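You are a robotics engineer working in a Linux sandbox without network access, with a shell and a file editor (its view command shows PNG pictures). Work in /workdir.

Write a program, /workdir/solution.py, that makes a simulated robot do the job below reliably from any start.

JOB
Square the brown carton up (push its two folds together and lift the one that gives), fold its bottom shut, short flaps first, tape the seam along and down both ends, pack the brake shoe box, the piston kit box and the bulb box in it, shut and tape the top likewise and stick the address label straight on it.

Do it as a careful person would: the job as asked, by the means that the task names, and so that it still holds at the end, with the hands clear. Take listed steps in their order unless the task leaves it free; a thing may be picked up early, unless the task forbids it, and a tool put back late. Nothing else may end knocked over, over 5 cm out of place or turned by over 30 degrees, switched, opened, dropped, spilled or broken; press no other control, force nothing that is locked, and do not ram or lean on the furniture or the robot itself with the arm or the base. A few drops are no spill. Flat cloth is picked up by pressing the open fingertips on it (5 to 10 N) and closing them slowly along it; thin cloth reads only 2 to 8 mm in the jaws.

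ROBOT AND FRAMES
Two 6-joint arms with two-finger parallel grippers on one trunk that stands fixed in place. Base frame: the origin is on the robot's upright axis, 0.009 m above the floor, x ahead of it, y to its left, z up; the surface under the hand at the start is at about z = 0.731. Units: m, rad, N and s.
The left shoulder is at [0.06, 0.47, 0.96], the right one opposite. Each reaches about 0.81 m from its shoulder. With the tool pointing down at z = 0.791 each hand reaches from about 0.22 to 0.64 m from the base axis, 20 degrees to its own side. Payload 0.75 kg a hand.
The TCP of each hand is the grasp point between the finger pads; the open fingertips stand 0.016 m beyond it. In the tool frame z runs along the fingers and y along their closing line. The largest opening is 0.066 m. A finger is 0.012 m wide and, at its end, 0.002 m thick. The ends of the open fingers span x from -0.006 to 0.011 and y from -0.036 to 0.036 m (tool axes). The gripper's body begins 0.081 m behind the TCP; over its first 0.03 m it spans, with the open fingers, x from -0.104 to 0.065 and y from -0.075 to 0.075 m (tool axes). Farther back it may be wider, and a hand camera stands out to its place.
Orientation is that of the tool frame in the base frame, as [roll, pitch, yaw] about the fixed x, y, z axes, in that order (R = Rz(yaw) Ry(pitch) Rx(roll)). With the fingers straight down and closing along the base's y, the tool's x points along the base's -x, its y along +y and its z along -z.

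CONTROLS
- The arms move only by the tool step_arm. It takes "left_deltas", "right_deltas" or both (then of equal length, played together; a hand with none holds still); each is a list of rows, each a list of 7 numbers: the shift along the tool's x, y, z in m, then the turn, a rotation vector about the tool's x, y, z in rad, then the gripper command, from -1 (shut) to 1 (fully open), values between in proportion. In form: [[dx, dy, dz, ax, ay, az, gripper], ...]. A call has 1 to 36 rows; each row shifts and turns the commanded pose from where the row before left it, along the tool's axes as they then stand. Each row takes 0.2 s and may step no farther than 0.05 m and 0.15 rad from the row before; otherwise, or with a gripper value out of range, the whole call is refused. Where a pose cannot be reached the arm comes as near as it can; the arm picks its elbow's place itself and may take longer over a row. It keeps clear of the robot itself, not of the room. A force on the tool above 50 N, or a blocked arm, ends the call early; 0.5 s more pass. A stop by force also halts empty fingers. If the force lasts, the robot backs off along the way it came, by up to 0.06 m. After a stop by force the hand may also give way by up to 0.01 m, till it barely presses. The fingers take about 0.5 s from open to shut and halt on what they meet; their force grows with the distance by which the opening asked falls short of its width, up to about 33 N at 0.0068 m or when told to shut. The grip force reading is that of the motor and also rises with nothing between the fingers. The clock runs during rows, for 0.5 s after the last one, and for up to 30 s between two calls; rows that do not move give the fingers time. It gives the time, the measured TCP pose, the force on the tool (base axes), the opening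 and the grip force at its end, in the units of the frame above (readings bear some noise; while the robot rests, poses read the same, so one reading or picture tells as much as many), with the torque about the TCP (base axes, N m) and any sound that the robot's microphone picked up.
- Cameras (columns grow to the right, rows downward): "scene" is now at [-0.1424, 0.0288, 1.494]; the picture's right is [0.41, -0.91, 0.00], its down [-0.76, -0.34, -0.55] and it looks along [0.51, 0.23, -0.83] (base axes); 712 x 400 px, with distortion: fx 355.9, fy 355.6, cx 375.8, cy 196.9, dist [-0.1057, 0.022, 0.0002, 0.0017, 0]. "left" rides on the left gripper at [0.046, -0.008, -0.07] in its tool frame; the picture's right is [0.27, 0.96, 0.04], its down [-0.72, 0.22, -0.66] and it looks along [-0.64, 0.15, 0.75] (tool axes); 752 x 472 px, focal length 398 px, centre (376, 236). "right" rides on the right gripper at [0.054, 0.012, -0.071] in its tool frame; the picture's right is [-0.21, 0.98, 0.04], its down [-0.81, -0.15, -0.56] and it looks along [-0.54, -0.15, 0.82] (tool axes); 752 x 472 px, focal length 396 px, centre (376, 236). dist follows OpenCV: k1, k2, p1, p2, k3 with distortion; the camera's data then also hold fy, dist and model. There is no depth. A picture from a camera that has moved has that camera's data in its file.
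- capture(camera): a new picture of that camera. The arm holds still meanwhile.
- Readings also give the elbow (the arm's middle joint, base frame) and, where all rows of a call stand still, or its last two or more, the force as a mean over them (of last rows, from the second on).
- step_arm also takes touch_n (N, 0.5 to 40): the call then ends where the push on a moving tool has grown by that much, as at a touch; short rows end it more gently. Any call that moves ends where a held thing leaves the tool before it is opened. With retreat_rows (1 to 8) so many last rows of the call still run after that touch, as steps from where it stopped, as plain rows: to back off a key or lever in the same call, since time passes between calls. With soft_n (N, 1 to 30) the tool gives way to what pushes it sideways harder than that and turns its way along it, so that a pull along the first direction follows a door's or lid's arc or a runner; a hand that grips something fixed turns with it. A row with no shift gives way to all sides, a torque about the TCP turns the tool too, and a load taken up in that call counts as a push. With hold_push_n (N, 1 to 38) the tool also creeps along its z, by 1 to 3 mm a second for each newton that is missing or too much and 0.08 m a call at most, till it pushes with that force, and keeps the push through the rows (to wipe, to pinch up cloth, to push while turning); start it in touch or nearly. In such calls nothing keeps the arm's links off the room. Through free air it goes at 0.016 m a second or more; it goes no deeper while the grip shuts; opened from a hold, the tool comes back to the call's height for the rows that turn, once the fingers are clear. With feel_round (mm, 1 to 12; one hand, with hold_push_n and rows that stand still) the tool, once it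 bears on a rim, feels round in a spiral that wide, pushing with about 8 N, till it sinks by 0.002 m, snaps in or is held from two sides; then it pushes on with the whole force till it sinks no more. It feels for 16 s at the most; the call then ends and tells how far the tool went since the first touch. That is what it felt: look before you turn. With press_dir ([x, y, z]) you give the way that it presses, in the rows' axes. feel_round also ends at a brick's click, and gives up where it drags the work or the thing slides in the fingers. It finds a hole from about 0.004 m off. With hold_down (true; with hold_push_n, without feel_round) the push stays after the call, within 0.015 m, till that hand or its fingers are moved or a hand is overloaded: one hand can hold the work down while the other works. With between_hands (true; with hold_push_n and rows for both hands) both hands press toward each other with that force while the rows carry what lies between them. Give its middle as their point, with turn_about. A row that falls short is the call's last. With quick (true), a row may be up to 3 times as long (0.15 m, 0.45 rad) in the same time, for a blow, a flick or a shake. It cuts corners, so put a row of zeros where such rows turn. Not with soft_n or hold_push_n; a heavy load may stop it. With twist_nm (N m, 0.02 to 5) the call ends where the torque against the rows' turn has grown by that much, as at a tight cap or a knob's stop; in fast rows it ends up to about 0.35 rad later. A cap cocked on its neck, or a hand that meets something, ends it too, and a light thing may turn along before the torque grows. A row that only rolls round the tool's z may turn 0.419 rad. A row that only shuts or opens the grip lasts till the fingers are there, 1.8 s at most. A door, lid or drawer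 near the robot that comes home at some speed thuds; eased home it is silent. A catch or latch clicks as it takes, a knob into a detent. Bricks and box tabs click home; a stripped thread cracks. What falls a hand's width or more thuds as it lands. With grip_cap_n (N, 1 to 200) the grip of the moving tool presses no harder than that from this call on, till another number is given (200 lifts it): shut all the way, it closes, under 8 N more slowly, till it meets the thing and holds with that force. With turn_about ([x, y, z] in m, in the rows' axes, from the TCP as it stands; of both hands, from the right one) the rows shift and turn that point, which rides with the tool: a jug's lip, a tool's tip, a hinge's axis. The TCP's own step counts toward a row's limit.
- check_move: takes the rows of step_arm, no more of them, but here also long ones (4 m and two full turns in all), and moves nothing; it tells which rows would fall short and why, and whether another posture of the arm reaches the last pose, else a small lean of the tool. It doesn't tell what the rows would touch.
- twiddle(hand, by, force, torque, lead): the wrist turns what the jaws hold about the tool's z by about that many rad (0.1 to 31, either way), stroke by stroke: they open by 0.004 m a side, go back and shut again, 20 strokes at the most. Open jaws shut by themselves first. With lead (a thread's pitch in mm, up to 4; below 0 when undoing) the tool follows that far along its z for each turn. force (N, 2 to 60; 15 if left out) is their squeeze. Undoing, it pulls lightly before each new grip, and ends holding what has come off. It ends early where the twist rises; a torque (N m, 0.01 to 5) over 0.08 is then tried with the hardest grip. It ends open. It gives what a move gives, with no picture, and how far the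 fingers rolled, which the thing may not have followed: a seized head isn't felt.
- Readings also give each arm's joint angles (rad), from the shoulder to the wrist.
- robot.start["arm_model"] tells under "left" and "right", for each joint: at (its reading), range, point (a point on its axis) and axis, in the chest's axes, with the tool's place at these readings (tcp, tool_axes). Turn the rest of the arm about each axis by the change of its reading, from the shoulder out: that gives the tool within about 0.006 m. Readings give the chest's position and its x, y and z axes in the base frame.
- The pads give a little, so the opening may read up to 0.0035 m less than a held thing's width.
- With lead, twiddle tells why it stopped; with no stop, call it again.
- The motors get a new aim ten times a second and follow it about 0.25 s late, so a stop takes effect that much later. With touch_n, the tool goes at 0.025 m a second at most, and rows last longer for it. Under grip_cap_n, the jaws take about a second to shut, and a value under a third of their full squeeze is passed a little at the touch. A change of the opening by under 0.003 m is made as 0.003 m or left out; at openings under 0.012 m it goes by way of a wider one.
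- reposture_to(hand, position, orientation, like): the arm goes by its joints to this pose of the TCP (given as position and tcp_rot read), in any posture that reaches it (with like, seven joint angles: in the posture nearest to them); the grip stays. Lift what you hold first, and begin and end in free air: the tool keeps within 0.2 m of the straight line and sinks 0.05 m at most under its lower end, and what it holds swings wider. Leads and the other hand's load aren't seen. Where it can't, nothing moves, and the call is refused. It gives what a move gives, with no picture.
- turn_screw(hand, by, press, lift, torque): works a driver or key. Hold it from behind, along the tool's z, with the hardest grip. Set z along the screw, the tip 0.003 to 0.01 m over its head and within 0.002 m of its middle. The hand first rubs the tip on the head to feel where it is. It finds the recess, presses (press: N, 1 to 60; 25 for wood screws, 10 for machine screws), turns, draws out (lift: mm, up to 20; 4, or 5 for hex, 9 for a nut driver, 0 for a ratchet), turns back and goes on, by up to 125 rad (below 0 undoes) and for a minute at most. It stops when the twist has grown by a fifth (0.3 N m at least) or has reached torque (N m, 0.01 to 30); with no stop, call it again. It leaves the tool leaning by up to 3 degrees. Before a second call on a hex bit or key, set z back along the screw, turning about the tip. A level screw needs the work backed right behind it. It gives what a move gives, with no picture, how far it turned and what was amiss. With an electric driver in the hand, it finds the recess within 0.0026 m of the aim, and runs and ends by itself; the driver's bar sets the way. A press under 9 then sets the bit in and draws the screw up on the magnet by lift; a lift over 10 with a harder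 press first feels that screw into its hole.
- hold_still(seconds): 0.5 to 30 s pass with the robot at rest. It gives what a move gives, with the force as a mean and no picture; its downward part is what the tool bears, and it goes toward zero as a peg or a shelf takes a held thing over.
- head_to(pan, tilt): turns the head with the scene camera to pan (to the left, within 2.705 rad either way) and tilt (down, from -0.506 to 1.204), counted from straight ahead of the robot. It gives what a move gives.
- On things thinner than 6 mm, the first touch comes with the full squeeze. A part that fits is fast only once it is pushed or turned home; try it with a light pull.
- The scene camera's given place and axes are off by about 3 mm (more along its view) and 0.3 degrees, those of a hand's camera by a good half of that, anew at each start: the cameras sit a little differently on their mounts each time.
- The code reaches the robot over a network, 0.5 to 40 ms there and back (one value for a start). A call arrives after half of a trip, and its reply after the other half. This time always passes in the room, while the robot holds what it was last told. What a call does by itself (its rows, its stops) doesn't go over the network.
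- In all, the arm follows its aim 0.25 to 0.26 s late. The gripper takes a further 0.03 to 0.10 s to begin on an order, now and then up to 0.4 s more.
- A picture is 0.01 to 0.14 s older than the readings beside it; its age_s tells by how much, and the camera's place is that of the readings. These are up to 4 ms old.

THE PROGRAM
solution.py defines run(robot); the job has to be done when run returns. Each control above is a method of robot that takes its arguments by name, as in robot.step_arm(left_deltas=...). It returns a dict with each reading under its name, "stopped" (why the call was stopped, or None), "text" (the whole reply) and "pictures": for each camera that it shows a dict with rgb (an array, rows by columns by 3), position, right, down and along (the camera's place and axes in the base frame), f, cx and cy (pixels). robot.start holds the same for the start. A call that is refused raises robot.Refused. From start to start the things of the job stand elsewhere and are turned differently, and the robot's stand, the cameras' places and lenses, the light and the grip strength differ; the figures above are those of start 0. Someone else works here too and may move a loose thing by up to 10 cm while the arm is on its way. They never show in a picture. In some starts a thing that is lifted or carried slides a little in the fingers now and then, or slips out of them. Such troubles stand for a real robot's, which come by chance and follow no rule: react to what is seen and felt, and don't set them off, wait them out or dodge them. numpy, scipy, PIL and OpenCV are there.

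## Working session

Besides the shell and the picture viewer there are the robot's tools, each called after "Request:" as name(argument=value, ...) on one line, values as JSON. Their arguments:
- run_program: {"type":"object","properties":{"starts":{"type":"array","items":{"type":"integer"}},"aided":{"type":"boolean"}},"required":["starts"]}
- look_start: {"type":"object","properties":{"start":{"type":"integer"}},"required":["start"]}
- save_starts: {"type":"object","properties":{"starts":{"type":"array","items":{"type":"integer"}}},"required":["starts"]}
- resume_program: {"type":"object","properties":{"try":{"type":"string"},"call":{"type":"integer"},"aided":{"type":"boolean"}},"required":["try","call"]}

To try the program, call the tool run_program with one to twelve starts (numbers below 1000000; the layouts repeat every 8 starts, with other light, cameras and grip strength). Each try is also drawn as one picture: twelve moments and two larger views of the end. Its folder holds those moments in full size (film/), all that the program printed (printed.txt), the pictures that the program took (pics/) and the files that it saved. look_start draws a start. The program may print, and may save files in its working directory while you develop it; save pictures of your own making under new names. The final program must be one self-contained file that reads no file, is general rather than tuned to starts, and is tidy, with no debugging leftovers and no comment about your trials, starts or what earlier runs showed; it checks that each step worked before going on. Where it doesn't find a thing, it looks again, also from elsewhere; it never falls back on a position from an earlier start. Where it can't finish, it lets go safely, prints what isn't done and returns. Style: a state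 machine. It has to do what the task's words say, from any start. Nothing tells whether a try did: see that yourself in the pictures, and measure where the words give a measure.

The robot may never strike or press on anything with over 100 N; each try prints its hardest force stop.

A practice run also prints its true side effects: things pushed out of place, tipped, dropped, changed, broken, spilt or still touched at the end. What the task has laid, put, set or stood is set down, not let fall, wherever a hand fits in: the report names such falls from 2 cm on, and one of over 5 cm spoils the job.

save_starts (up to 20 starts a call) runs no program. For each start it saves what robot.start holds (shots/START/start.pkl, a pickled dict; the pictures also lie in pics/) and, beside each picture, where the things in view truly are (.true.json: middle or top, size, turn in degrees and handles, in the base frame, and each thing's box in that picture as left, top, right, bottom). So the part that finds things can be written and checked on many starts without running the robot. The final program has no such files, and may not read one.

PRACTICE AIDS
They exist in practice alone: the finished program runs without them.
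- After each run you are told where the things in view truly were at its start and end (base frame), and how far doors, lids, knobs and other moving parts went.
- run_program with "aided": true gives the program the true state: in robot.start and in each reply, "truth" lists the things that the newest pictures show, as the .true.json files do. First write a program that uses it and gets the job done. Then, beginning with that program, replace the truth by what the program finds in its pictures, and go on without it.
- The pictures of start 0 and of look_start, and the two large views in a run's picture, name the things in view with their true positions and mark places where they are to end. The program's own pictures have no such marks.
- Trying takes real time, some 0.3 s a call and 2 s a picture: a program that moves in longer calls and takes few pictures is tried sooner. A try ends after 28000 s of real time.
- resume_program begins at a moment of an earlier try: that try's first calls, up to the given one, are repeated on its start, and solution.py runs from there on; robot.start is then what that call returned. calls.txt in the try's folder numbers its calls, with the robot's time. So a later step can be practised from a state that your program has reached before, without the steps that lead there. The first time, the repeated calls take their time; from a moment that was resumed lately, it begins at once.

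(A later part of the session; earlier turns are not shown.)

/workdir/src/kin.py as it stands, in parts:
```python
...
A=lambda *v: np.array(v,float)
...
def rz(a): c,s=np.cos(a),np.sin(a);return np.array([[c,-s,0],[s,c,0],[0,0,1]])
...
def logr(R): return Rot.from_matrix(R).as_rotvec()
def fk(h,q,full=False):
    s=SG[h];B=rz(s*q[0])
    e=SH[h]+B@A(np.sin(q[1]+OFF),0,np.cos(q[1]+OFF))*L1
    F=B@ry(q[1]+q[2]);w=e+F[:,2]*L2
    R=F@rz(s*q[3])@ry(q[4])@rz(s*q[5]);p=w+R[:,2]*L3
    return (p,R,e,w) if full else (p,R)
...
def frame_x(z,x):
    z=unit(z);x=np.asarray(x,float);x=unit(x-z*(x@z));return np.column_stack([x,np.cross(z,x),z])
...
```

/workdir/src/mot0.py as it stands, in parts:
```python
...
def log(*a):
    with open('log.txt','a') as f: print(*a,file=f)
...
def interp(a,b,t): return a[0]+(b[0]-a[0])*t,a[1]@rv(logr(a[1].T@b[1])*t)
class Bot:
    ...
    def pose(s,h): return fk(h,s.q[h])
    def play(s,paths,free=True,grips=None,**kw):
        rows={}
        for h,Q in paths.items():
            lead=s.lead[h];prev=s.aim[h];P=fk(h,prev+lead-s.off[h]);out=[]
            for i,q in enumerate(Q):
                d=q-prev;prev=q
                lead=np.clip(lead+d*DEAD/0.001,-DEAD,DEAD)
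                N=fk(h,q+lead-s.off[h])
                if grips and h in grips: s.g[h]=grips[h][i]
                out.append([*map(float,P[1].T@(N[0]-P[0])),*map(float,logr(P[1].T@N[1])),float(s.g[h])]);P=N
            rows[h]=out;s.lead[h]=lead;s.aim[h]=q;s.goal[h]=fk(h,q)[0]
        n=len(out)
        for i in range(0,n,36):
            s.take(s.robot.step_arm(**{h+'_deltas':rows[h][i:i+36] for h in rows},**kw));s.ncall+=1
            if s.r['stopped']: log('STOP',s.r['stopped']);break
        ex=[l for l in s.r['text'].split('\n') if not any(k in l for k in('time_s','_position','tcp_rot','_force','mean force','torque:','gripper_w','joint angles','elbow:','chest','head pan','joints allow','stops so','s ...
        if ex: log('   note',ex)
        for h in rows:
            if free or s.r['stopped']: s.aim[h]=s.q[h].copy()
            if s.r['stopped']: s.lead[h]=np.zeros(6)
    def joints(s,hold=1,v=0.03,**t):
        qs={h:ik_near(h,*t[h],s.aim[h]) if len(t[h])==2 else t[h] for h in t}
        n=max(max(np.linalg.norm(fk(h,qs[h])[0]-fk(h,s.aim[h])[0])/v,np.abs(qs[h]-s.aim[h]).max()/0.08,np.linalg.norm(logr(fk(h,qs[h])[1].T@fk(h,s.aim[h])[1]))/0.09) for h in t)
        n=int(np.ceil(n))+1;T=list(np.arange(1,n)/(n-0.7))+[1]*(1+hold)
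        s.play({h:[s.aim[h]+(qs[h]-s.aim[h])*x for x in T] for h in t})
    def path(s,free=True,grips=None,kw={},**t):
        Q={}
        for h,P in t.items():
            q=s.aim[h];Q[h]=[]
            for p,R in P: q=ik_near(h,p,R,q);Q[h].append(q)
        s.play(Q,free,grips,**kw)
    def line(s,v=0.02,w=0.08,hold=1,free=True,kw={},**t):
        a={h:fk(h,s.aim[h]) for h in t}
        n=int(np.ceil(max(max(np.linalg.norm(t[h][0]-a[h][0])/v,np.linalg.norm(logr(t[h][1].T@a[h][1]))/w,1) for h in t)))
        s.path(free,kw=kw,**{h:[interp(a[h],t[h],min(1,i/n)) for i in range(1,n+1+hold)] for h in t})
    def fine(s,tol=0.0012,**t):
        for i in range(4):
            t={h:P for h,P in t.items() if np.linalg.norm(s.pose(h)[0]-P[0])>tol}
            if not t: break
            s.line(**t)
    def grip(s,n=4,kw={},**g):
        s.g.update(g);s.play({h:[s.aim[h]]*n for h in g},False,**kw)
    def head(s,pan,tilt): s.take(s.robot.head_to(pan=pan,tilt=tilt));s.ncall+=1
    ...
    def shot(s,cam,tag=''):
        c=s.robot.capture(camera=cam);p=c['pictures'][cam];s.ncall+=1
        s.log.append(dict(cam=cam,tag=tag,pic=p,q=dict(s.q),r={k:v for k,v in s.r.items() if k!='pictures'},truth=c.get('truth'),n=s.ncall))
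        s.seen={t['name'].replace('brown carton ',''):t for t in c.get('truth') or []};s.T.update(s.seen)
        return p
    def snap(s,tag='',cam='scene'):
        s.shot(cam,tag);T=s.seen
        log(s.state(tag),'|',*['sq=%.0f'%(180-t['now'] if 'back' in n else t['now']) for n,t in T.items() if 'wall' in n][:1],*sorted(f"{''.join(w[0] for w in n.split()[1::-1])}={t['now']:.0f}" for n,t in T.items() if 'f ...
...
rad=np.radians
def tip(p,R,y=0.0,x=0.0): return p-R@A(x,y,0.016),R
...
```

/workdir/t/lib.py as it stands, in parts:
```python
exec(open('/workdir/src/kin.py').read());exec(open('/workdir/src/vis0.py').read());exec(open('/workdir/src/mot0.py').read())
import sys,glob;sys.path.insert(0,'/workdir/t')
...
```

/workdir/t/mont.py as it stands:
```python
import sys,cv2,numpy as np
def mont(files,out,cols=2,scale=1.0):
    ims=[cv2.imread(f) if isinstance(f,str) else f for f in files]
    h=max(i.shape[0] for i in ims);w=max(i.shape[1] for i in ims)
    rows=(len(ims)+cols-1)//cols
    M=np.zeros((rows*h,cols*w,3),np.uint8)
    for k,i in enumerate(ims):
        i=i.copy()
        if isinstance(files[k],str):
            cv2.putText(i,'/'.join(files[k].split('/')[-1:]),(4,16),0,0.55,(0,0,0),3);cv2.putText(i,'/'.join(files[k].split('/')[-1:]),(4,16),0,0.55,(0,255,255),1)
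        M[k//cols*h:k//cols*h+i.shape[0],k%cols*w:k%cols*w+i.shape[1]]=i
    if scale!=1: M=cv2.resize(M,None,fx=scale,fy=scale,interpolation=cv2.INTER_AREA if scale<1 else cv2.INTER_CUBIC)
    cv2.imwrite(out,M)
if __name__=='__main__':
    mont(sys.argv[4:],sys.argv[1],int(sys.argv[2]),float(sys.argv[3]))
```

```bash
cd /workdir && cat $(ls -d runs/* | tail -1)/log.txt
```

```text
10 at 0.007 l(423,166,751) e(2,-2,1) F(-7,6,4) w53 r(444,-233,752) e(1,-2,-1) F(8,2,-1) w53 | sq=2 bro[0.428,0.043,0.735]-87/0
16 in l(425,168,751) e(0,0,0) F(-8,10,10) w53 r(448,-215,752) e(6,-20,-1) F(-8,-22,6) w53 | sq=2 bro[0.43,0.051,0.735]-86/0
18 up r(444,-215,776) e(3,-19,-11) F(5,-12,-6) w53 | sq=2 bro[0.429,0.051,0.742]-86/4
22 rel l(420,174,765) e(-1,0,-2) F(8,-6,-6) w53 r(443,-234,771) e(0,-1,0) F(8,3,-6) w53 | sq=2 bro[0.428,0.051,0.735]-87/0
26 at 0.009 l(422,176,754) e(1,0,4) F(-7,5,4) w53 r(442,-223,756) e(0,0,0) F(-6,-2,3) w53 | sq=2 bro[0.428,0.051,0.735]-87/0
32 in l(425,181,751) e(0,0,0) F(-8,13,5) w53 r(447,-203,754) e(6,-16,-1) F(-7,-17,5) w53 | sq=2 bro[0.429,0.064,0.735]-87/0
34 up r(442,-201,777) e(1,-14,-11) F(4,-8,-6) w53 | sq=2 bro[0.429,0.064,0.741]-88/4
38 rel l(420,183,764) e(-1,1,-2) F(7,-5,-5) w53 r(443,-225,772) e(1,0,1) F(8,4,-7) w53 | sq=2 bro[0.429,0.061,0.735]-87/0
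42 at 0.011 l(424,185,753) e(1,-1,2) F(-6,4,3) w53 r(443,-213,757) e(-1,0,0) F(4,1,-1) w53 | sq=2 bro[0.429,0.061,0.735]-87/0
48 in l(425,187,752) e(0,0,0) F(-8,9,6) w53 r(446,-196,755) e(5,-19,-2) F(-8,-17,6) w53 | sq=2 bro[0.429,0.071,0.735]-87/0
50 up r(442,-193,781) e(0,-16,-11) F(2,-9,-7) w53 | sq=10 bro[0.429,0.071,0.737]-87/1
54 rel l(421,193,762) e(-1,1,-4) F(7,-5,-6) w53 r(442,-217,770) e(-1,-2,-1) F(0,1,-6) w53 | sq=2 bro[0.429,0.072,0.735]-87/0
58 at 0.013 l(422,196,753) e(-1,-1,3) F(-8,4,4) w53 r(444,-201,759) e(1,1,0) F(0,-1,3) w53 | sq=2 bro[0.429,0.072,0.735]-87/0
64 in l(424,199,753) e(0,0,0) F(-7,9,6) w53 r(447,-182,760) e(5,-15,0) F(-10,-18,9) w54 | sq=2 bro[0.431,0.083,0.736]-87/1
66 up r(436,-168,783) e(-5,-2,-7) F(1,1,-6) w53 | sq=2 bro[0.431,0.081,0.736]-87/1
70 rel l(421,205,763) e(-1,2,-3) F(7,-5,-6) w53 r(441,-206,769) e(-3,-2,-3) F(2,1,-6) w53 | sq=2 bro[0.431,0.08,0.735]-87/0
```

```bash
cd /workdir && python3 - <<'E'
s=open('src/mot0.py').read()
s=s.replace("""        rows={}
        for h,Q in paths.items():
            lead""","""        rows={};fine={h:[] for h in paths};gr={h:[] for h in grips or {}};last=dict(s.aim)
        for i in range(len(next(iter(paths.values())))):
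            n=1
            for h,Q in paths.items():
                a,c=fk(h,last[h]),fk(h,Q[i]);n=max(n,int(np.ceil(max(np.linalg.norm(c[0]-a[0])/0.031,np.linalg.norm(logr(a[1].T@c[1]))/0.1))))
            for h,Q in paths.items():
                fine[h]+=[last[h]+(Q[i]-last[h])*k/n for k in range(1,n+1)];last[h]=Q[i]
                if h in gr: gr[h]+=[grips[h][i]]*n
        paths,grips=fine,gr
        for h,Q in paths.items():
            lead""")
open('src/mot0.py','w').write(s)
E
cat > exp/e8.py <<'E'
START=3
def main(b):
    b.head(0,0.95);b.g['left']=b.g['right']=0.6;zt=0.7327
    o=A(0.428,0.043,zt);u=rz(rad(-86.8))[:,0]
    def L(z,d,t=20): t=rad(t);return tip(o-u*(0.11+d)+Z*z,frame_x(u*np.sin(t)-Z*np.cos(t),-u),x=-0.004)
    def Rr(z,d,t=2): t=rad(t);return tip(o+u*(0.26+d)+Z*z,frame_x(-u*np.sin(t)-Z*np.cos(t),u),x=-0.002)
    b.joints(left=L(0.06,0.01),right=Rr(0.06,0.012))
    b.line(left=L(0.02,0.008),right=Rr(0.025,0.008),v=0.01)
    b.line(left=L(0.002,0.006),right=Rr(0.005,0.006),v=0.005)
    b.line(right=Rr(0.009,-0.04),v=0.005,free=False);b.snap('in')
    b.line(right=Rr(0.04,-0.042),v=0.005,free=False);b.snap('up')
    o=o-u*0.008;a=12
    for t in (30,45,60,75,90):
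        ths=np.linspace(a,t,7)[1:];a=t
        sh=lambda th:np.interp(th,[30,70],[0,0.06])
        LL=lambda th:L(np.interp(th,[30,45,90],[0.004,0.006,0.05]),-sh(th)-np.interp(th,[45,90],[0,0.045])/np.tan(rad(th))+0.004*np.sin(rad(th)),np.interp(th,[45,90],[20,50]))
        RR=lambda th,d=0:Rr(0.15*np.sin(rad(th))+np.interp(th,[12,60],[0.008,-0.005]),d+sh(th)-0.15*(1-np.cos(rad(th)))+np.interp(th,[12,30,60,90],[-0.03,-0.012,-0.004,0.002]),np.interp(th,[20,60],[2,30]))
        b.path(False,right=[RR(th) for th in ths],left=[LL(th) for th in ths]);b.snap(str(t))
    b.line(right=RR(90,0.02),v=0.005);b.snap('rel')
    b.line(right=RR(90,0.05),v=0.005);b.snap('rel')
    b.grip(30,left=0.6);b.snap('wait')
E
./mk exp/e8.py; python3 t/dry.py 3
```

```text
dry done 24
```

Request:
run_program(starts=[3], aided=true)

```text
start 3: the program ran to its end; ended at 35 s after 24 calls; force stops 0; side effects: none; picture: runs/015_start3/film.png
truly, at the start (base frame, m): brown carton middle [0.428, 0.043, 0.735], turned -87.0 degrees; brake shoe box middle [0.302, 0.265, 0.755], turned -77.0 degrees; brown carton inside top [0.383, 0.041, 0.811], turned -87.0 degrees; piston kit box middle [0.388, 0.317, 0.757], turned -77.0 degrees; bulb box middle [0.465, 0.276, 0.753], turned -92.0 degrees; address label middle [0.573, 0.283, 0.808], turned -82.0 degrees; label feeder middle [0.598, 0.287, 0.77], turned -82.0 degrees; brown carton left bottom flap middle [0.341, 0.074, 0.741], turned to 0.0 degrees (shut 90.0, open 0.0); brown carton front bottom flap middle [0.339, 0.038, 0.735], turned to 0.0 degrees (shut 90.0, open 0.0); brown carton back bottom flap middle [0.348, -0.111, 0.744], turned to 0.0 degrees (shut 90.0, open 0.0); brown carton left wall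 middle [0.426, 0.078, 0.741], turned to 2.0 degrees (shut 90.0, open 0.0); brown carton back wall middle [0.436, -0.106, 0.744], turned to 178.0 degrees (shut 90.0, open 0.0); brown carton left top flap middle [0.511, 0.083, 0.741], turned to 0.0 degrees (shut 90.0, open 0.0); brown carton front top flap middle [0.517, 0.048, 0.735], turned to 0.0 degrees (shut 90.0, open 0.0); brown carton back top flap middle [0.525, -0.101, 0.744], turned to 0.0 degrees (shut 90.0, open 0.0)
truly, at the end (base frame, m): brown carton middle [0.432, 0.01, 0.735], turned -86.0 degrees; brake shoe box middle [0.302, 0.265, 0.755], turned -77.0 degrees; brown carton inside top [0.388, 0.007, 0.811], turned -86.0 degrees; piston kit box middle [0.388, 0.317, 0.757], turned -77.0 degrees; bulb box middle [0.465, 0.276, 0.753], turned -92.0 degrees; address label middle [0.573, 0.283, 0.808], turned -82.0 degrees; brown carton left wall middle [0.43, 0.045, 0.741], turned to 2.0 degrees (shut 90.0, open 0.0); brown carton left bottom flap middle [0.345, 0.04, 0.741], turned to 0.1 degrees (shut 90.0, open 0.0); brown carton left top flap middle [0.515, 0.051, 0.741], turned to 0.1 degrees (shut 90.0, open 0.0); brown carton front bottom flap middle [0.344, 0.004, 0.735], turned to 0.0 degrees (shut 90.0, open 0.0); brown carton front top flap middle [0.521, 0.016, 0.735], turned to 0.1 degrees (shut 90.0, open 0.0); brown carton back wall middle [0.443, -0.139, 0.744], turned to 178.0 degrees (shut 90.0, open 0.0); brown carton back bottom flap middle [0.354, -0.145, 0.744], turned to 0.2 degrees (shut 90.0, open 0.0); brown carton back top flap middle [0.531, -0.133, 0.744], turned to 0.2 degrees (shut 90.0, open 0.0); red tape gun middle [0.512, -0.348, 0.762], turned -6.0 degrees; label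 feeder middle [0.598, 0.287, 0.77], turned -82.0 degrees
truly, parts that move: brown carton left bottom flap turns from 90 (shut) to 0 (open) degrees: 0 at the start, 0 to 0.1 on the way, 0.1 at the end; brown carton front bottom flap turns from 90 (shut) to 0 (open) degrees: 0 at the start, 0 to 0 on the way, 0 at the end; brown carton back bottom flap turns from 90 (shut) to 0 (open) degrees: 0 at the start, 0 to 0.2 on the way, 0.2 at the end; brown carton left wall turns from 90 (shut) to 0 (open) degrees: 2 at the start, 2 to 2 on the way, 2 at the end; brown carton back wall turns from 90 (shut) to 0 (open) degrees: 178 at the start, 178 to 178 on the way, 178 at the end; brown carton left top flap turns from 90 (shut) to 0 (open) degrees: 0 at the start, 0 to 0.1 on the way, 0.1 at the end; brown carton front top flap turns from 90 (shut) to 0 (open) degrees: 0 at the start, 0 to 0.2 on the way, 0.1 at the end; brown carton back top flap turns from 90 (shut) to 0 (open) degrees: 0 at the start, 0 to 0.2 on the way, 0.2 at the end
```

```bash
cd /workdir && python3 t/v.py -l -c 160,40,360,240 -n 3 -i 1:10
```

```text
6 in l(423,170,751) e(2,2,3) F(-10,12,12) w53 r(450,-211,754) e(9,-31,-4) F(-14,-30,9) w53 | sq=2 bro[0.431,0.053,0.735]-86/0
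8 up r(449,-208,776) e(9,-31,-13) F(1,-21,-5) w53 | sq=2 bro[0.431,0.053,0.741]-87/3
10 30 l(422,173,751) e(2,1,1) F(7,-2,1) w53 r(439,-182,820) e(-1,-1,-6) F(10,7,-3) w53 | sq=2 bro[0.431,0.056,0.735]-86/0
12 45 l(425,161,751) e(3,10,-1) F(-11,17,11) w53 r(440,-188,847) e(-1,-2,-5) F(10,6,-4) w53 | sq=2 bro[0.432,0.044,0.735]-86/0
14 60 l(423,121,762) e(-1,-1,-3) F(1,-1,3) w53 r(439,-185,866) e(-2,-1,-5) F(11,5,-3) w53 | sq=2 bro[0.432,0.01,0.735]-86/0
16 75 l(423,110,772) e(-2,0,-6) F(8,-6,-5) w53 r(437,-169,882) e(-3,-2,-3) F(-6,-4,-1) w53 | sq=2 bro[0.432,0.01,0.735]-86/0
18 90 l(423,119,786) e(-1,-1,-4) F(6,-4,-5) w53 r(436,-133,889) e(-2,-3,-2) F(-7,-5,1) w53 | sq=2 bro[0.432,0.01,0.735]-86/0
20 rel r(437,-153,885) e(-2,-2,-6) F(9,7,-3) w53 | sq=2 bro[0.432,0.01,0.735]-86/0
22 rel r(441,-179,893) e(1,1,2) F(9,6,-3) w53 | sq=2 bro[0.432,0.01,0.735]-86/0
24 wait l(423,119,786) e(-1,-1,-4) F(7,-4,-5) w53 | sq=2 bro[0.432,0.01,0.735]-86/0
```

View /workdir/t/a.png

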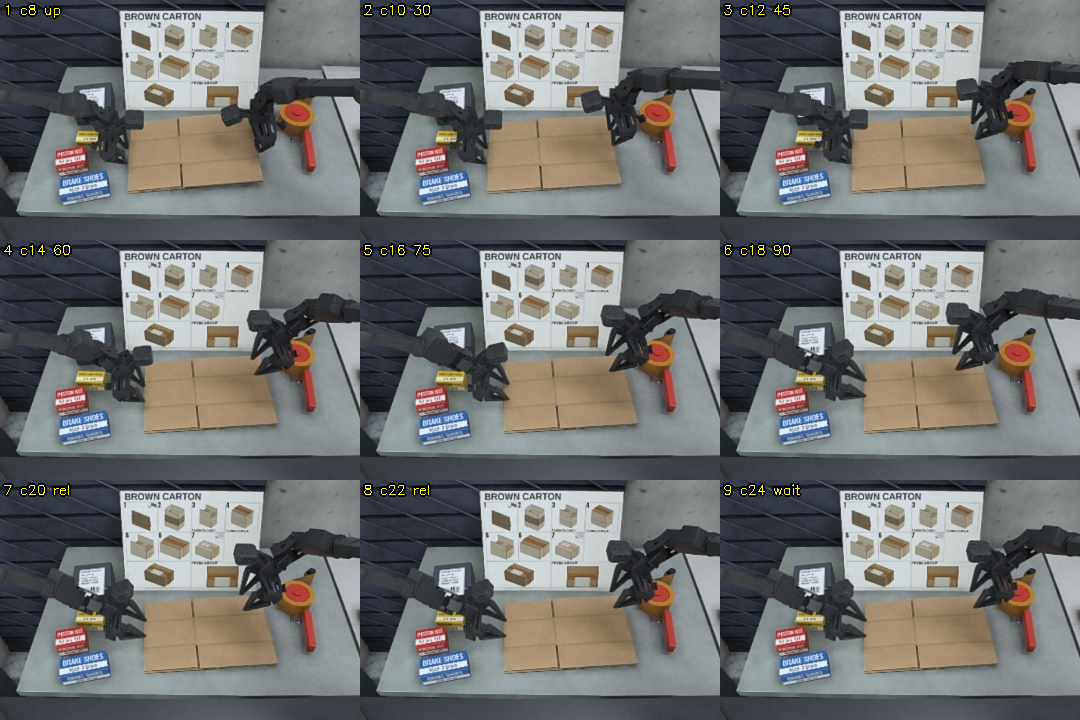

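```bash
cd /workdir && python3 - <<'E'
s=open('exp/e8.py').read()
s=s.replace("def Rr(z,d,t=2)","def Rr(z,d,t=25)").replace("right=Rr(0.005,0.006),v=0.005)","right=Rr(0.011,0.006),v=0.005);b.fine(right=Rr(0.011,0.006));dz=0;z=0.011")
s=s.replace("    b.line(right=Rr(0.009,-0.04),v=0.005,free=False);b.snap('in')\n","""    for d in (-0.004,-0.012,-0.02,-0.03,-0.04,-0.048):
        b.line(right=Rr(z+dz,d),v=0.005,free=False);dz+=0.7*(Rr(z,d)[0]-b.pose('right')[0])[2]
    b.snap('in')
""").replace("Rr(0.04,-0.042)","Rr(0.045,-0.048)").replace("[2,30]","[25,35]").replace("[0.008,-0.005]","[0.014,-0.003]").replace("[-0.03,-0.012,-0.004,0.002]","[-0.036,-0.016,-0.006,0.0]")
open('exp/e8.py','w').write(s)
E
./mk exp/e8.py; python3 t/dry.py 3
```

```text
dry done 34
```

Request:
run_program(starts=[3], aided=true)

```text
start 3: the program ran to its end; ended at 42 s after 30 calls; force stops 0; side effects: pa carton back is still touched; picture: runs/016_start3/film.png
truly, at the start (base frame, m): brown carton middle [0.428, 0.043, 0.735], turned -87.0 degrees; brake shoe box middle [0.302, 0.265, 0.755], turned -77.0 degrees; brown carton inside top [0.383, 0.041, 0.811], turned -87.0 degrees; piston kit box middle [0.388, 0.317, 0.757], turned -77.0 degrees; bulb box middle [0.465, 0.276, 0.753], turned -92.0 degrees; address label middle [0.573, 0.283, 0.808], turned -82.0 degrees; label feeder middle [0.598, 0.287, 0.77], turned -82.0 degrees; brown carton left bottom flap middle [0.341, 0.074, 0.741], turned to 0.0 degrees (shut 90.0, open 0.0); brown carton front bottom flap middle [0.339, 0.038, 0.735], turned to 0.0 degrees (shut 90.0, open 0.0); brown carton back bottom flap middle [0.348, -0.111, 0.744], turned to 0.0 degrees (shut 90.0, open 0.0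); brown carton left wall middle [0.426, 0.078, 0.741], turned to 2.0 degrees (shut 90.0, open 0.0); brown carton back wall middle [0.436, -0.106, 0.744], turned to 178.0 degrees (shut 90.0, open 0.0); brown carton left top flap middle [0.511, 0.083, 0.741], turned to 0.0 degrees (shut 90.0, open 0.0); brown carton front top flap middle [0.517, 0.048, 0.735], turned to 0.0 degrees (shut 90.0, open 0.0); brown carton back top flap middle [0.525, -0.101, 0.744], turned to 0.0 degrees (shut 90.0, open 0.0)
truly, at the end (base frame, m): brown carton middle [0.431, 0.001, 0.735], turned -87.0 degrees; brake shoe box middle [0.302, 0.265, 0.755], turned -77.0 degrees; piston kit box middle [0.388, 0.317, 0.757], turned -77.0 degrees; bulb box middle [0.465, 0.276, 0.753], turned -92.0 degrees; address label middle [0.573, 0.283, 0.808], turned -82.0 degrees; brown carton left wall middle [0.427, 0.082, 0.806], turned to 66.2 degrees (shut 90.0, open 0.0); brown carton right wall middle [0.438, -0.141, 0.805], turned to 66.2 degrees (shut 90.0, open 0.0); brown carton left bottom flap middle [0.342, 0.078, 0.806], turned to -0.0 degrees (shut 90.0, open 0.0); brown carton left top flap middle [0.512, 0.086, 0.806], turned to 0.0 degrees (shut 90.0, open 0.0); brown carton right bottom flap middle [0.353, -0.145, 0.804], turned to 0.0 degrees (shut 90.0, open 0.0); brown carton back wall middle [0.434, -0.06, 0.876], turned to 113.8 degrees (shut 90.0, open 0.0); brown carton right top flap middle [0.523, -0.137, 0.804], turned to -0.0 degrees (shut 90.0, open 0.0); brown carton back bottom flap middle [0.345, -0.064, 0.876], turned to 0.1 degrees (shut 90.0, open 0.0); brown carton back top flap middle [0.523, -0.055, 0.876], turned to 0.1 degrees (shut 90.0, open 0.0); brown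 carton front bottom flap middle [0.342, -0.004, 0.735], turned to 1.2 degrees (shut 90.0, open 0.0); brown carton front top flap middle [0.52, 0.005, 0.735], turned to 0.2 degrees (shut 90.0, open 0.0)
truly, parts that move: brown carton left bottom flap turns from 90 (shut) to 0 (open) degrees: 0 at the start, 0 to 0 on the way, -0 at the end; brown carton front bottom flap turns from 90 (shut) to 0 (open) degrees: 0 at the start, 0 to 1.2 on the way, 1.2 at the end; brown carton back bottom flap turns from 90 (shut) to 0 (open) degrees: 0 at the start, 0 to 0.1 on the way, 0.1 at the end; brown carton left wall turns from 90 (shut) to 0 (open) degrees: 2 at the start, 2 to 97.4 on the way, 66.2 at the end; brown carton back wall turns from 90 (shut) to 0 (open) degrees: 178 at the start, 82.6 to 178 on the way, 113.8 at the end; brown carton left top flap turns from 90 (shut) to 0 (open) degrees: 0 at the start, 0 to 0 on the way, 0 at the end; brown carton front top flap turns from 90 (shut) to 0 (open) degrees: 0 at the start, 0 to 0.2 on the way, 0.2 at the end; brown carton back top flap turns from 90 (shut) to 0 (open) degrees: 0 at the start, 0 to 0.1 on the way, 0.1 at the end
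```

```bash
cd /workdir && python3 t/v.py -l -c 160,40,360,240 -n 3 -i 4:10
```

```text
12 in l(421,170,751) e(0,2,3) F(-11,13,15) w53 r(452,-212,756) e(12,-35,-7) F(-11,-33,8) w54 | sq=2 bro[0.428,0.054,0.735]-87/0
14 up r(450,-210,777) e(10,-33,-14) F(0,-25,-4) w53 | sq=11 bro[0.428,0.054,0.735]-87/0
16 30 l(422,172,752) e(1,0,1) F(5,-1,4) w53 r(446,-196,821) e(5,-14,-8) F(9,-5,-2) w53 | sq=29 bro[0.428,0.054,0.735]-87/0
18 45 l(426,166,751) e(4,16,-2) F(-15,26,18) w54 r(442,-192,846) e(1,-6,-7) F(10,0,-4) w53 | sq=33 bro[0.433,0.048,0.74]-87/3
20 60 l(428,133,757) e(4,11,-8) F(2,9,2) w53 r(444,-190,873) e(3,-7,1) F(6,-4,2) w53 | sq=58 bro[0.435,0.013,0.738]-87/2
22 75 l(429,119,769) e(4,8,-9) F(7,4,-6) w53 r(446,-169,893) e(6,-4,6) F(-8,-8,9) w53 | sq=78 bro[0.436,-0.003,0.746]-87/6
24 90 l(423,120,781) e(-1,0,-9) F(7,-4,-7) w53 r(443,-130,900) e(5,0,8) F(-6,-6,10) w53 | sq=97 bro[0.433,-0.004,0.753]-85/9
26 rel r(444,-150,897) e(5,0,5) F(9,3,6) w53 | sq=80 bro[0.434,-0.002,0.735]-86/0
28 rel r(437,-180,888) e(-3,0,-4) F(6,2,-1) w53 | sq=66 bf=1 bro[0.431,0.001,0.735]-87/0
30 wait l(425,122,783) e(1,2,-7) F(8,-3,-6) w53 | sq=66 bf=1 bro[0.431,0.001,0.735]-87/0
```

View /workdir/t/a.png

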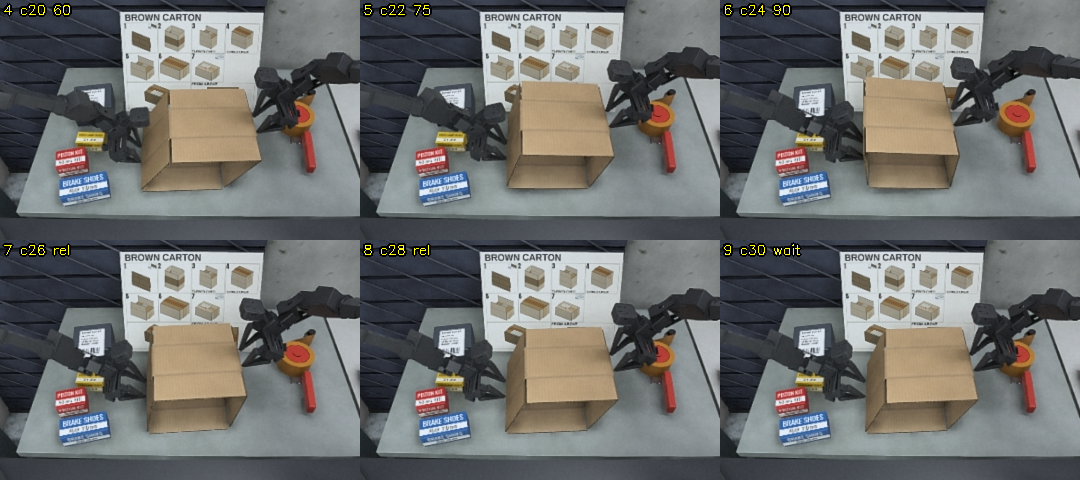

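```bash
cd /workdir && cat > exp/e9.py <<'E'
START=3
def main(b):
    b.g['left']=b.g['right']=0.6;zt=0.7327
    o=A(0.431,0.001,zt);u=rz(rad(-86.8))[:,0]
    def L(z,d,t=20): t=rad(t);return tip(o-u*(0.11+d)+Z*z,frame_x(u*np.sin(t)-Z*np.cos(t),-u),x=-0.004)
    def RR(th,d=0,t=45,r=0.135):
        t=rad(t);th=rad(th);return tip(o+u*(0.11+d+r*np.cos(th)+0.004*np.sin(th))+Z*(0.004+r*np.sin(th)-0.004*np.cos(th)),frame_x(-u*np.sin(t)-Z*np.cos(t),u),x=-0.002)
    b.line(left=L(0.05,0.01,65))
    p,R=b.pose('right')
    for k in (1,2,3):
        b.line(right=(p+u*0.012*k-Z*0.008*k,R),v=0.005);b.snap('rel')
    b.grip(30,left=0.6);b.snap('wait')
E
./mk exp/e9.py; python3 t/dry.py 016 9
```

```text
dry done 9
```

Request:
resume_program(try="016_start3", call=30, aided=true)

```text
start 3: the program ran to its end; ended at 54 s after 9 calls; force stops 0; side effects: pa carton back is still touched; picture: runs/017_start3/film.png
truly, at the start (base frame, m): brown carton middle [0.428, 0.043, 0.735], turned -87.0 degrees; brake shoe box middle [0.302, 0.265, 0.755], turned -77.0 degrees; brown carton inside top [0.383, 0.041, 0.811], turned -87.0 degrees; piston kit box middle [0.388, 0.317, 0.757], turned -77.0 degrees; bulb box middle [0.465, 0.276, 0.753], turned -92.0 degrees; address label middle [0.573, 0.283, 0.808], turned -82.0 degrees; label feeder middle [0.598, 0.287, 0.77], turned -82.0 degrees; brown carton left bottom flap middle [0.341, 0.074, 0.741], turned to 0.0 degrees (shut 90.0, open 0.0); brown carton front bottom flap middle [0.339, 0.038, 0.735], turned to 0.0 degrees (shut 90.0, open 0.0); brown carton back bottom flap middle [0.348, -0.111, 0.744], turned to 0.0 degrees (shut 90.0, open 0.0); brown carton left wall middle [0.426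, 0.078, 0.741], turned to 2.0 degrees (shut 90.0, open 0.0); brown carton back wall middle [0.436, -0.106, 0.744], turned to 178.0 degrees (shut 90.0, open 0.0); brown carton left top flap middle [0.511, 0.083, 0.741], turned to 0.0 degrees (shut 90.0, open 0.0); brown carton front top flap middle [0.517, 0.048, 0.735], turned to 0.0 degrees (shut 90.0, open 0.0); brown carton back top flap middle [0.525, -0.101, 0.744], turned to 0.0 degrees (shut 90.0, open 0.0)
truly, at the end (base frame, m): brown carton middle [0.431, 0.001, 0.735], turned -87.0 degrees; brake shoe box middle [0.302, 0.265, 0.755], turned -77.0 degrees; piston kit box middle [0.388, 0.317, 0.757], turned -77.0 degrees; bulb box middle [0.465, 0.276, 0.753], turned -92.0 degrees; address label middle [0.573, 0.283, 0.808], turned -82.0 degrees; brown carton left wall middle [0.428, 0.063, 0.795], turned to 49.3 degrees (shut 90.0, open 0.0); brown carton right wall middle [0.439, -0.159, 0.792], turned to 49.3 degrees (shut 90.0, open 0.0); brown carton left bottom flap middle [0.343, 0.059, 0.795], turned to -0.0 degrees (shut 90.0, open 0.0); brown carton left top flap middle [0.513, 0.067, 0.795], turned to 0.0 degrees (shut 90.0, open 0.0); brown carton right bottom flap middle [0.354, -0.163, 0.792], turned to 0.0 degrees (shut 90.0, open 0.0); brown carton back wall middle [0.436, -0.097, 0.852], turned to 130.7 degrees (shut 90.0, open 0.0); brown carton right top flap middle [0.524, -0.155, 0.792], turned to -0.0 degrees (shut 90.0, open 0.0); brown carton back bottom flap middle [0.347, -0.101, 0.852], turned to 0.1 degrees (shut 90.0, open 0.0); brown carton back top flap middle [0.524, -0.092, 0.852], turned to 0.1 degrees (shut 90.0, open 0.0); brown carton front bottom flap middle [0.342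, -0.004, 0.735], turned to 1.2 degrees (shut 90.0, open 0.0); brown carton front top flap middle [0.52, 0.005, 0.735], turned to 0.2 degrees (shut 90.0, open 0.0)
truly, parts that move: brown carton left bottom flap turns from 90 (shut) to 0 (open) degrees: 0 at the start, 0 to 0 on the way, -0 at the end; brown carton front bottom flap turns from 90 (shut) to 0 (open) degrees: 0 at the start, 0 to 1.2 on the way, 1.2 at the end; brown carton back bottom flap turns from 90 (shut) to 0 (open) degrees: 0 at the start, 0 to 0.1 on the way, 0.1 at the end; brown carton left wall turns from 90 (shut) to 0 (open) degrees: 2 at the start, 2 to 97.4 on the way, 49.3 at the end; brown carton back wall turns from 90 (shut) to 0 (open) degrees: 178 at the start, 82.6 to 178 on the way, 130.7 at the end; brown carton left top flap turns from 90 (shut) to 0 (open) degrees: 0 at the start, 0 to 0 on the way, 0 at the end; brown carton front top flap turns from 90 (shut) to 0 (open) degrees: 0 at the start, 0 to 0.2 on the way, 0.2 at the end; brown carton back top flap turns from 90 (shut) to 0 (open) degrees: 0 at the start, 0 to 0.1 on the way, 0.1 at the end
```

```bash
cd /workdir && python3 t/v.py -l -c 160,40,360,240 -n 3
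```

```text
3 rel l(422,133,794) e(-1,-4,9) F(3,-2,3) w53 r(435,-193,879) e(-3,-1,-1) F(4,0,3) w53 | sq=61 bf=1 bro[0.431,0.001,0.735]-87/0
5 rel r(439,-203,876) e(0,1,4) F(2,0,4) w53 | sq=56 bf=1 bro[0.431,0.001,0.735]-87/0
7 rel r(439,-217,863) e(0,-1,-1) F(1,1,3) w53 | sq=49 bf=1 bro[0.431,0.001,0.735]-87/0
9 wait l(422,133,794) e(0,0,0) F(3,-2,3) w53 | sq=49 bf=1 bro[0.431,0.001,0.735]-87/0
```

```bash
cd /workdir && python3 - <<'E'
s=open('exp/e9.py').read()
s=s[:s.index("    b.line(left=L(0.05")]+"""    b.line(left=L(0.03,0.012,62))
    a=66
    for th in (80,90,100,110,120):
        b.path(right=[RR(x) for x in np.arange(a,th+1,2.0)]+[RR(th)]);b.snap('push%d'%th)
        a=th-20
        b.path(right=[RR(x) for x in np.arange(th,a-1,-2.0)]+[RR(a)]*5);b.snap('rel')
"""
open('exp/e9.py','w').write(s)
E
./mk exp/e9.py; python3 t/dry.py 016 9
```

```text
dry done 21
```

Request:
resume_program(try="016_start3", call=30, aided=true)

```text
start 3: the program ran to its end; ended at 80 s after 21 calls; force stops 0; side effects: pa carton right is still touched; picture: runs/018_start3/film.png
truly, at the start (base frame, m): brown carton middle [0.428, 0.043, 0.735], turned -87.0 degrees; brake shoe box middle [0.302, 0.265, 0.755], turned -77.0 degrees; brown carton inside top [0.383, 0.041, 0.811], turned -87.0 degrees; piston kit box middle [0.388, 0.317, 0.757], turned -77.0 degrees; bulb box middle [0.465, 0.276, 0.753], turned -92.0 degrees; address label middle [0.573, 0.283, 0.808], turned -82.0 degrees; label feeder middle [0.598, 0.287, 0.77], turned -82.0 degrees; brown carton left bottom flap middle [0.341, 0.074, 0.741], turned to 0.0 degrees (shut 90.0, open 0.0); brown carton front bottom flap middle [0.339, 0.038, 0.735], turned to 0.0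 degrees (shut 90.0, open 0.0); brown carton back bottom flap middle [0.348, -0.111, 0.744], turned to 0.0 degrees (shut 90.0, open 0.0); brown carton left wall middle [0.426, 0.078, 0.741], turned to 2.0 degrees (shut 90.0, open 0.0); brown carton back wall middle [0.436, -0.106, 0.744], turned to 178.0 degrees (shut 90.0, open 0.0); brown carton left top flap middle [0.511, 0.083, 0.741], turned to 0.0 degrees (shut 90.0, open 0.0); brown carton front top flap middle [0.517, 0.048, 0.735], turned to 0.0 degrees (shut 90.0, open 0.0); brown carton back top flap middle [0.525, -0.101, 0.744], turned to 0.0 degrees (shut 90.0, open 0.0)
truly, at the end (base frame, m): brown carton middle [0.438, -0.008, 0.735], turned -88.0 degrees; brake shoe box middle [0.302, 0.265, 0.755], turned -77.0 degrees; piston kit box middle [0.388, 0.317, 0.757], turned -77.0 degrees; bulb box middle [0.465, 0.276, 0.753], turned -92.0 degrees; address label middle [0.573, 0.283, 0.808], turned -82.0 degrees; brown carton left wall middle [0.432, 0.123, 0.809], turned to 104.4 degrees (shut 90.0, open 0.0); brown carton right wall middle [0.442, -0.101, 0.81], turned to 104.4 degrees (shut 90.0, open 0.0); brown carton left bottom flap middle [0.347, 0.119, 0.809], turned to -0.0 degrees (shut 90.0, open 0.0); brown carton right bottom flap middle [0.357, -0.104, 0.809], turned to 0.0 degrees (shut 90.0, open 0.0); brown carton left top flap middle [0.517, 0.126, 0.809], turned to -0.0 degrees (shut 90.0, open 0.0); brown carton right top flap middle [0.527, -0.097, 0.809], turned to -0.0 degrees (shut 90.0, open 0.0); brown carton back wall middle [0.436, 0.03, 0.884], turned to 75.6 degrees (shut 90.0, open 0.0); brown carton back bottom flap middle [0.347, 0.026, 0.883], turned to 0.2 degrees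 (shut 90.0, open 0.0); brown carton back top flap middle [0.525, 0.034, 0.883], turned to 0.2 degrees (shut 90.0, open 0.0); brown carton front bottom flap middle [0.349, -0.011, 0.735], turned to 1.0 degrees (shut 90.0, open 0.0); brown carton front top flap middle [0.527, -0.004, 0.735], turned to 0.6 degrees (shut 90.0, open 0.0)
truly, parts that move: brown carton left bottom flap turns from 90 (shut) to 0 (open) degrees: 0 at the start, 0 to 0 on the way, -0 at the end; brown carton front bottom flap turns from 90 (shut) to 0 (open) degrees: 0 at the start, 0 to 3.2 on the way, 1 at the end; brown carton back bottom flap turns from 90 (shut) to 0 (open) degrees: 0 at the start, 0 to 0.2 on the way, 0.2 at the end; brown carton left wall turns from 90 (shut) to 0 (open) degrees: 2 at the start, 2 to 121.1 on the way, 104.4 at the end; brown carton back wall turns from 90 (shut) to 0 (open) degrees: 178 at the start, 58.9 to 178 on the way, 75.6 at the end; brown carton left top flap turns from 90 (shut) to 0 (open) degrees: 0 at the start, 0 to 0 on the way, -0 at the end; brown carton front top flap turns from 90 (shut) to 0 (open) degrees: 0 at the start, 0 to 0.6 on the way, 0.6 at the end; brown carton back top flap turns from 90 (shut) to 0 (open) degrees: 0 at the start, 0 to 0.2 on the way, 0.2 at the end
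```

```bash
cd /workdir && python3 t/v.py -l -c 160,40,360,240 -n 3 -i 4:10
```

```text
3 push80 l(425,138,777) e(2,-1,10) F(2,3,3) w53 r(440,-152,888) e(1,-3,9) F(-9,-9,11) w53 | sq=69 bf=1 bro[0.435,0.023,0.735]-87/0
5 rel r(439,-190,856) e(-3,2,-5) F(1,0,4) w53 | sq=47 bf=1 bro[0.434,0.033,0.735]-88/0
7 push90 r(452,-138,891) e(14,-12,9) F(-3,-16,13) w53 | sq=71 bf=1 bro[0.435,0.034,0.735]-87/0
9 rel r(442,-166,878) e(1,6,6) F(11,-3,8) w54 | sq=59 bf=3 bro[0.433,0.034,0.737]-87/3
11 push100 r(440,-101,898) e(3,1,18) F(-3,-12,26) w52 | sq=88 bro[0.435,0.03,0.735]-89/0
13 rel r(440,-148,886) e(1,1,7) F(4,-10,27) w53 | sq=69 bf=1 bro[0.435,0.029,0.735]-89/0
15 push110 r(417,-82,832) e(-19,-3,-43) F(-7,-8,4) w53 | sq=119 bro[0.425,0.003,0.739]-86/2
17 rel r(433,-123,875) e(-5,3,-7) F(10,5,-4) w53 | sq=90 bro[0.44,0.003,0.735]-87/0
19 push120 r(436,-58,871) e(2,-1,6) F(-8,-8,3) w53 | sq=121 bro[0.44,-0.007,0.736]-87/1
21 rel r(434,-101,873) e(-3,1,-7) F(8,6,-5) w53 | sq=104 bro[0.438,-0.008,0.735]-88/0
```

```bash
cd /workdir && python3 - <<'E'
s=open('exp/e9.py').read()
s=s[:s.index("    b.line(left=L(0.03")].replace("0.431,0.001","0.438,-0.008").replace("r=0.135","r=0.125")+"""    for th in (95,90,85,80,75,70,65,60):
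        b.line(right=RR(th),v=0.005,hold=4);b.snap('rel%d'%th)
"""
open('exp/e9.py','w').write(s)
E
./mk exp/e9.py; python3 t/dry.py 018 9; tail -3 runs/018_start3/calls.txt
```

```text
dry done 16
49 76.6 s capture
50 80.4 s step_arm
51 80.4 s capture
```

Request:
resume_program(try="018_start3", call=51, aided=true)

```text
start 3: the program ran to its end; ended at 97 s after 16 calls; force stops 0; side effects: the hand isn't clear of pa shoes; picture: runs/019_start3/film.png
truly, at the start (base frame, m): brown carton middle [0.428, 0.043, 0.735], turned -87.0 degrees; brake shoe box middle [0.302, 0.265, 0.755], turned -77.0 degrees; brown carton inside top [0.383, 0.041, 0.811], turned -87.0 degrees; piston kit box middle [0.388, 0.317, 0.757], turned -77.0 degrees; bulb box middle [0.465, 0.276, 0.753], turned -92.0 degrees; address label middle [0.573, 0.283, 0.808], turned -82.0 degrees; label feeder middle [0.598, 0.287, 0.77], turned -82.0 degrees; brown carton left bottom flap middle [0.341, 0.074, 0.741], turned to 0.0 degrees (shut 90.0, open 0.0); brown carton front bottom flap middle [0.339, 0.038, 0.735], turned to 0.0 degrees (shut 90.0, open 0.0); brown carton back bottom flap middle [0.348, -0.111, 0.744], turned to 0.0 degrees (shut 90.0, open 0.0); brown carton left wall middle [0.426, 0.078, 0.741], turned to 2.0 degrees (shut 90.0, open 0.0); brown carton back wall middle [0.436, -0.106, 0.744], turned to 178.0 degrees (shut 90.0, open 0.0); brown carton left top flap middle [0.511, 0.083, 0.741], turned to 0.0 degrees (shut 90.0, open 0.0); brown carton front top flap middle [0.517, 0.048, 0.735], turned to 0.0 degrees (shut 90.0, open 0.0); brown carton back top flap middle [0.525, -0.101, 0.744], turned to 0.0 degrees (shut 90.0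, open 0.0)
truly, at the end (base frame, m): brown carton middle [0.438, -0.008, 0.735], turned -88.0 degrees; brake shoe box middle [0.302, 0.265, 0.755], turned -77.0 degrees; piston kit box middle [0.388, 0.317, 0.757], turned -77.0 degrees; bulb box middle [0.465, 0.276, 0.753], turned -92.0 degrees; address label middle [0.573, 0.283, 0.808], turned -82.0 degrees; brown carton right wall middle [0.444, -0.151, 0.804], turned to 64.5 degrees (shut 90.0, open 0.0); brown carton left wall middle [0.434, 0.072, 0.805], turned to 64.5 degrees (shut 90.0, open 0.0); brown carton left bottom flap middle [0.35, 0.068, 0.805], turned to -0.0 degrees (shut 90.0, open 0.0); brown carton right bottom flap middle [0.359, -0.155, 0.803], turned to 0.0 degrees (shut 90.0, open 0.0); brown carton right top flap middle [0.529, -0.148, 0.803], turned to -0.0 degrees (shut 90.0, open 0.0); brown carton left top flap middle [0.519, 0.075, 0.805], turned to -0.0 degrees (shut 90.0, open 0.0); brown carton back wall middle [0.441, -0.072, 0.874], turned to 115.5 degrees (shut 90.0, open 0.0); brown carton back bottom flap middle [0.352, -0.076, 0.874], turned to 0.2 degrees (shut 90.0, open 0.0); brown carton back top flap middle [0.529, -0.068, 0.874], turned to 0.2 degrees (shut 90.0, open 0.0); brown carton front bottom flap middle [0.349, -0.011, 0.735], turned to 1.0 degrees (shut 90.0, open 0.0); brown carton front top flap middle [0.527, -0.004, 0.735], turned to 0.6 degrees (shut 90.0, open 0.0)
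truly, parts that move: brown carton left bottom flap turns from 90 (shut) to 0 (open) degrees: 0 at the start, 0 to 0 on the way, -0 at the end; brown carton front bottom flap turns from 90 (shut) to 0 (open) degrees: 0 at the start, 0 to 3.2 on the way, 1 at the end; brown carton back bottom flap turns from 90 (shut) to 0 (open) degrees: 0 at the start, 0 to 0.2 on the way, 0.2 at the end; brown carton left wall turns from 90 (shut) to 0 (open) degrees: 2 at the start, 2 to 121.1 on the way, 64.5 at the end; brown carton back wall turns from 90 (shut) to 0 (open) degrees: 178 at the start, 58.9 to 178 on the way, 115.5 at the end; brown carton left top flap turns from 90 (shut) to 0 (open) degrees: 0 at the start, 0 to 0 on the way, -0 at the end; brown carton front top flap turns from 90 (shut) to 0 (open) degrees: 0 at the start, 0 to 0.6 on the way, 0.6 at the end; brown carton back top flap turns from 90 (shut) to 0 (open) degrees: 0 at the start, 0 to 0.2 on the way, 0.2 at the end
```

```bash
cd /workdir && python3 t/v.py -l -c 160,40,360,240 -n 3 -i 0,3,7
```

```text
2 rel95 r(444,-125,878) e(0,-1,7) F(10,5,-5) w53 | sq=94 bro[0.438,-0.008,0.735]-88/0
4 rel90 r(446,-133,877) e(1,2,6) F(1,2,3) w53 | sq=90 bro[0.438,-0.008,0.735]-88/0
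6 rel85 r(444,-145,868) e(-1,0,-3) F(6,4,-4) w53 | sq=84 bro[0.438,-0.008,0.735]-88/0
8 rel80 r(445,-157,866) e(-1,-1,-3) F(7,4,-5) w53 | sq=79 bro[0.438,-0.008,0.735]-88/0
10 rel75 r(447,-166,869) e(0,0,3) F(10,4,-4) w53 | sq=75 bro[0.438,-0.008,0.735]-88/0
12 rel70 r(449,-177,867) e(2,0,4) F(1,0,3) w53 | sq=70 bro[0.438,-0.008,0.735]-88/0
14 rel65 r(448,-187,859) e(0,0,1) F(1,2,2) w53 | sq=65 bro[0.438,-0.008,0.735]-88/0
16 rel60 r(450,-196,852) e(1,0,-1) F(0,2,3) w53 | sq=64 bro[0.438,-0.008,0.735]-88/0
```

```bash
cd /workdir
cat >> src/mot0.py <<'E'
GRIP=A(-0.045,-0.017,-0.004);ROLLER=A(0.141,-0.05,0);G2T=np.diag([-1.0,1,-1])
def gun_pose(c,t,lean):
    l=rad(lean);x=-Z*np.cos(l)-t*np.sin(l);y=-t*np.cos(l)+Z*np.sin(l);R=np.column_stack([x,y,np.cross(x,y)])
    return c+R@(GRIP-ROLLER),R@G2T
E
cat > exp/g1.py <<'E'
START=3
WATCH=['red tape gun']
def main(b):
    b.head(0,0.95);zt=0.7327
    G=rz(rad(-6));g=A(0.512,-0.348,0.762)+G@GRIP;R=G@G2T
    RL=frame_x(A(0,-0.3,-1),A(0,1,0))
    b.g['right']=0.4
    b.joints(right=(g+Z*0.1,R),left=tip(A(0.42,0.12,zt+0.1),RL));b.snap('above');b.shot('right')
    b.line(right=(g,R),v=0.015);b.fine(right=(g,R));b.grip(6,right=-1);b.snap('grip');b.shot('right')
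    log(b.T['red tape gun'])
    b.line(right=(g+Z*0.04,R),v=0.005);b.snap('lift');b.shot('right')
    b.line(right=(g+Z*0.2,R),v=0.015);b.snap('lift');b.shot('right')
    t=A(-1,0,0)
    b.joints(right=gun_pose(A(0.5,-0.06,zt+0.08),t,10));b.snap('vert');b.shot('right');b.shot('left')
    log(b.T['red tape gun']);log(b.r['text'])
E
./mk exp/g1.py; python3 t/dry.py 3
```

```text
Traceback (most recent call last):
  File "/workdir/solution.py", line 195, in run
    try: main(b)
         ~~~~^^^
  File "/workdir/solution.py", line 214, in main
    log(b.T['red tape gun'])
        ~~~^^^^^^^^^^^^^^^^
KeyError: 'red tape gun'

dry done 12
```

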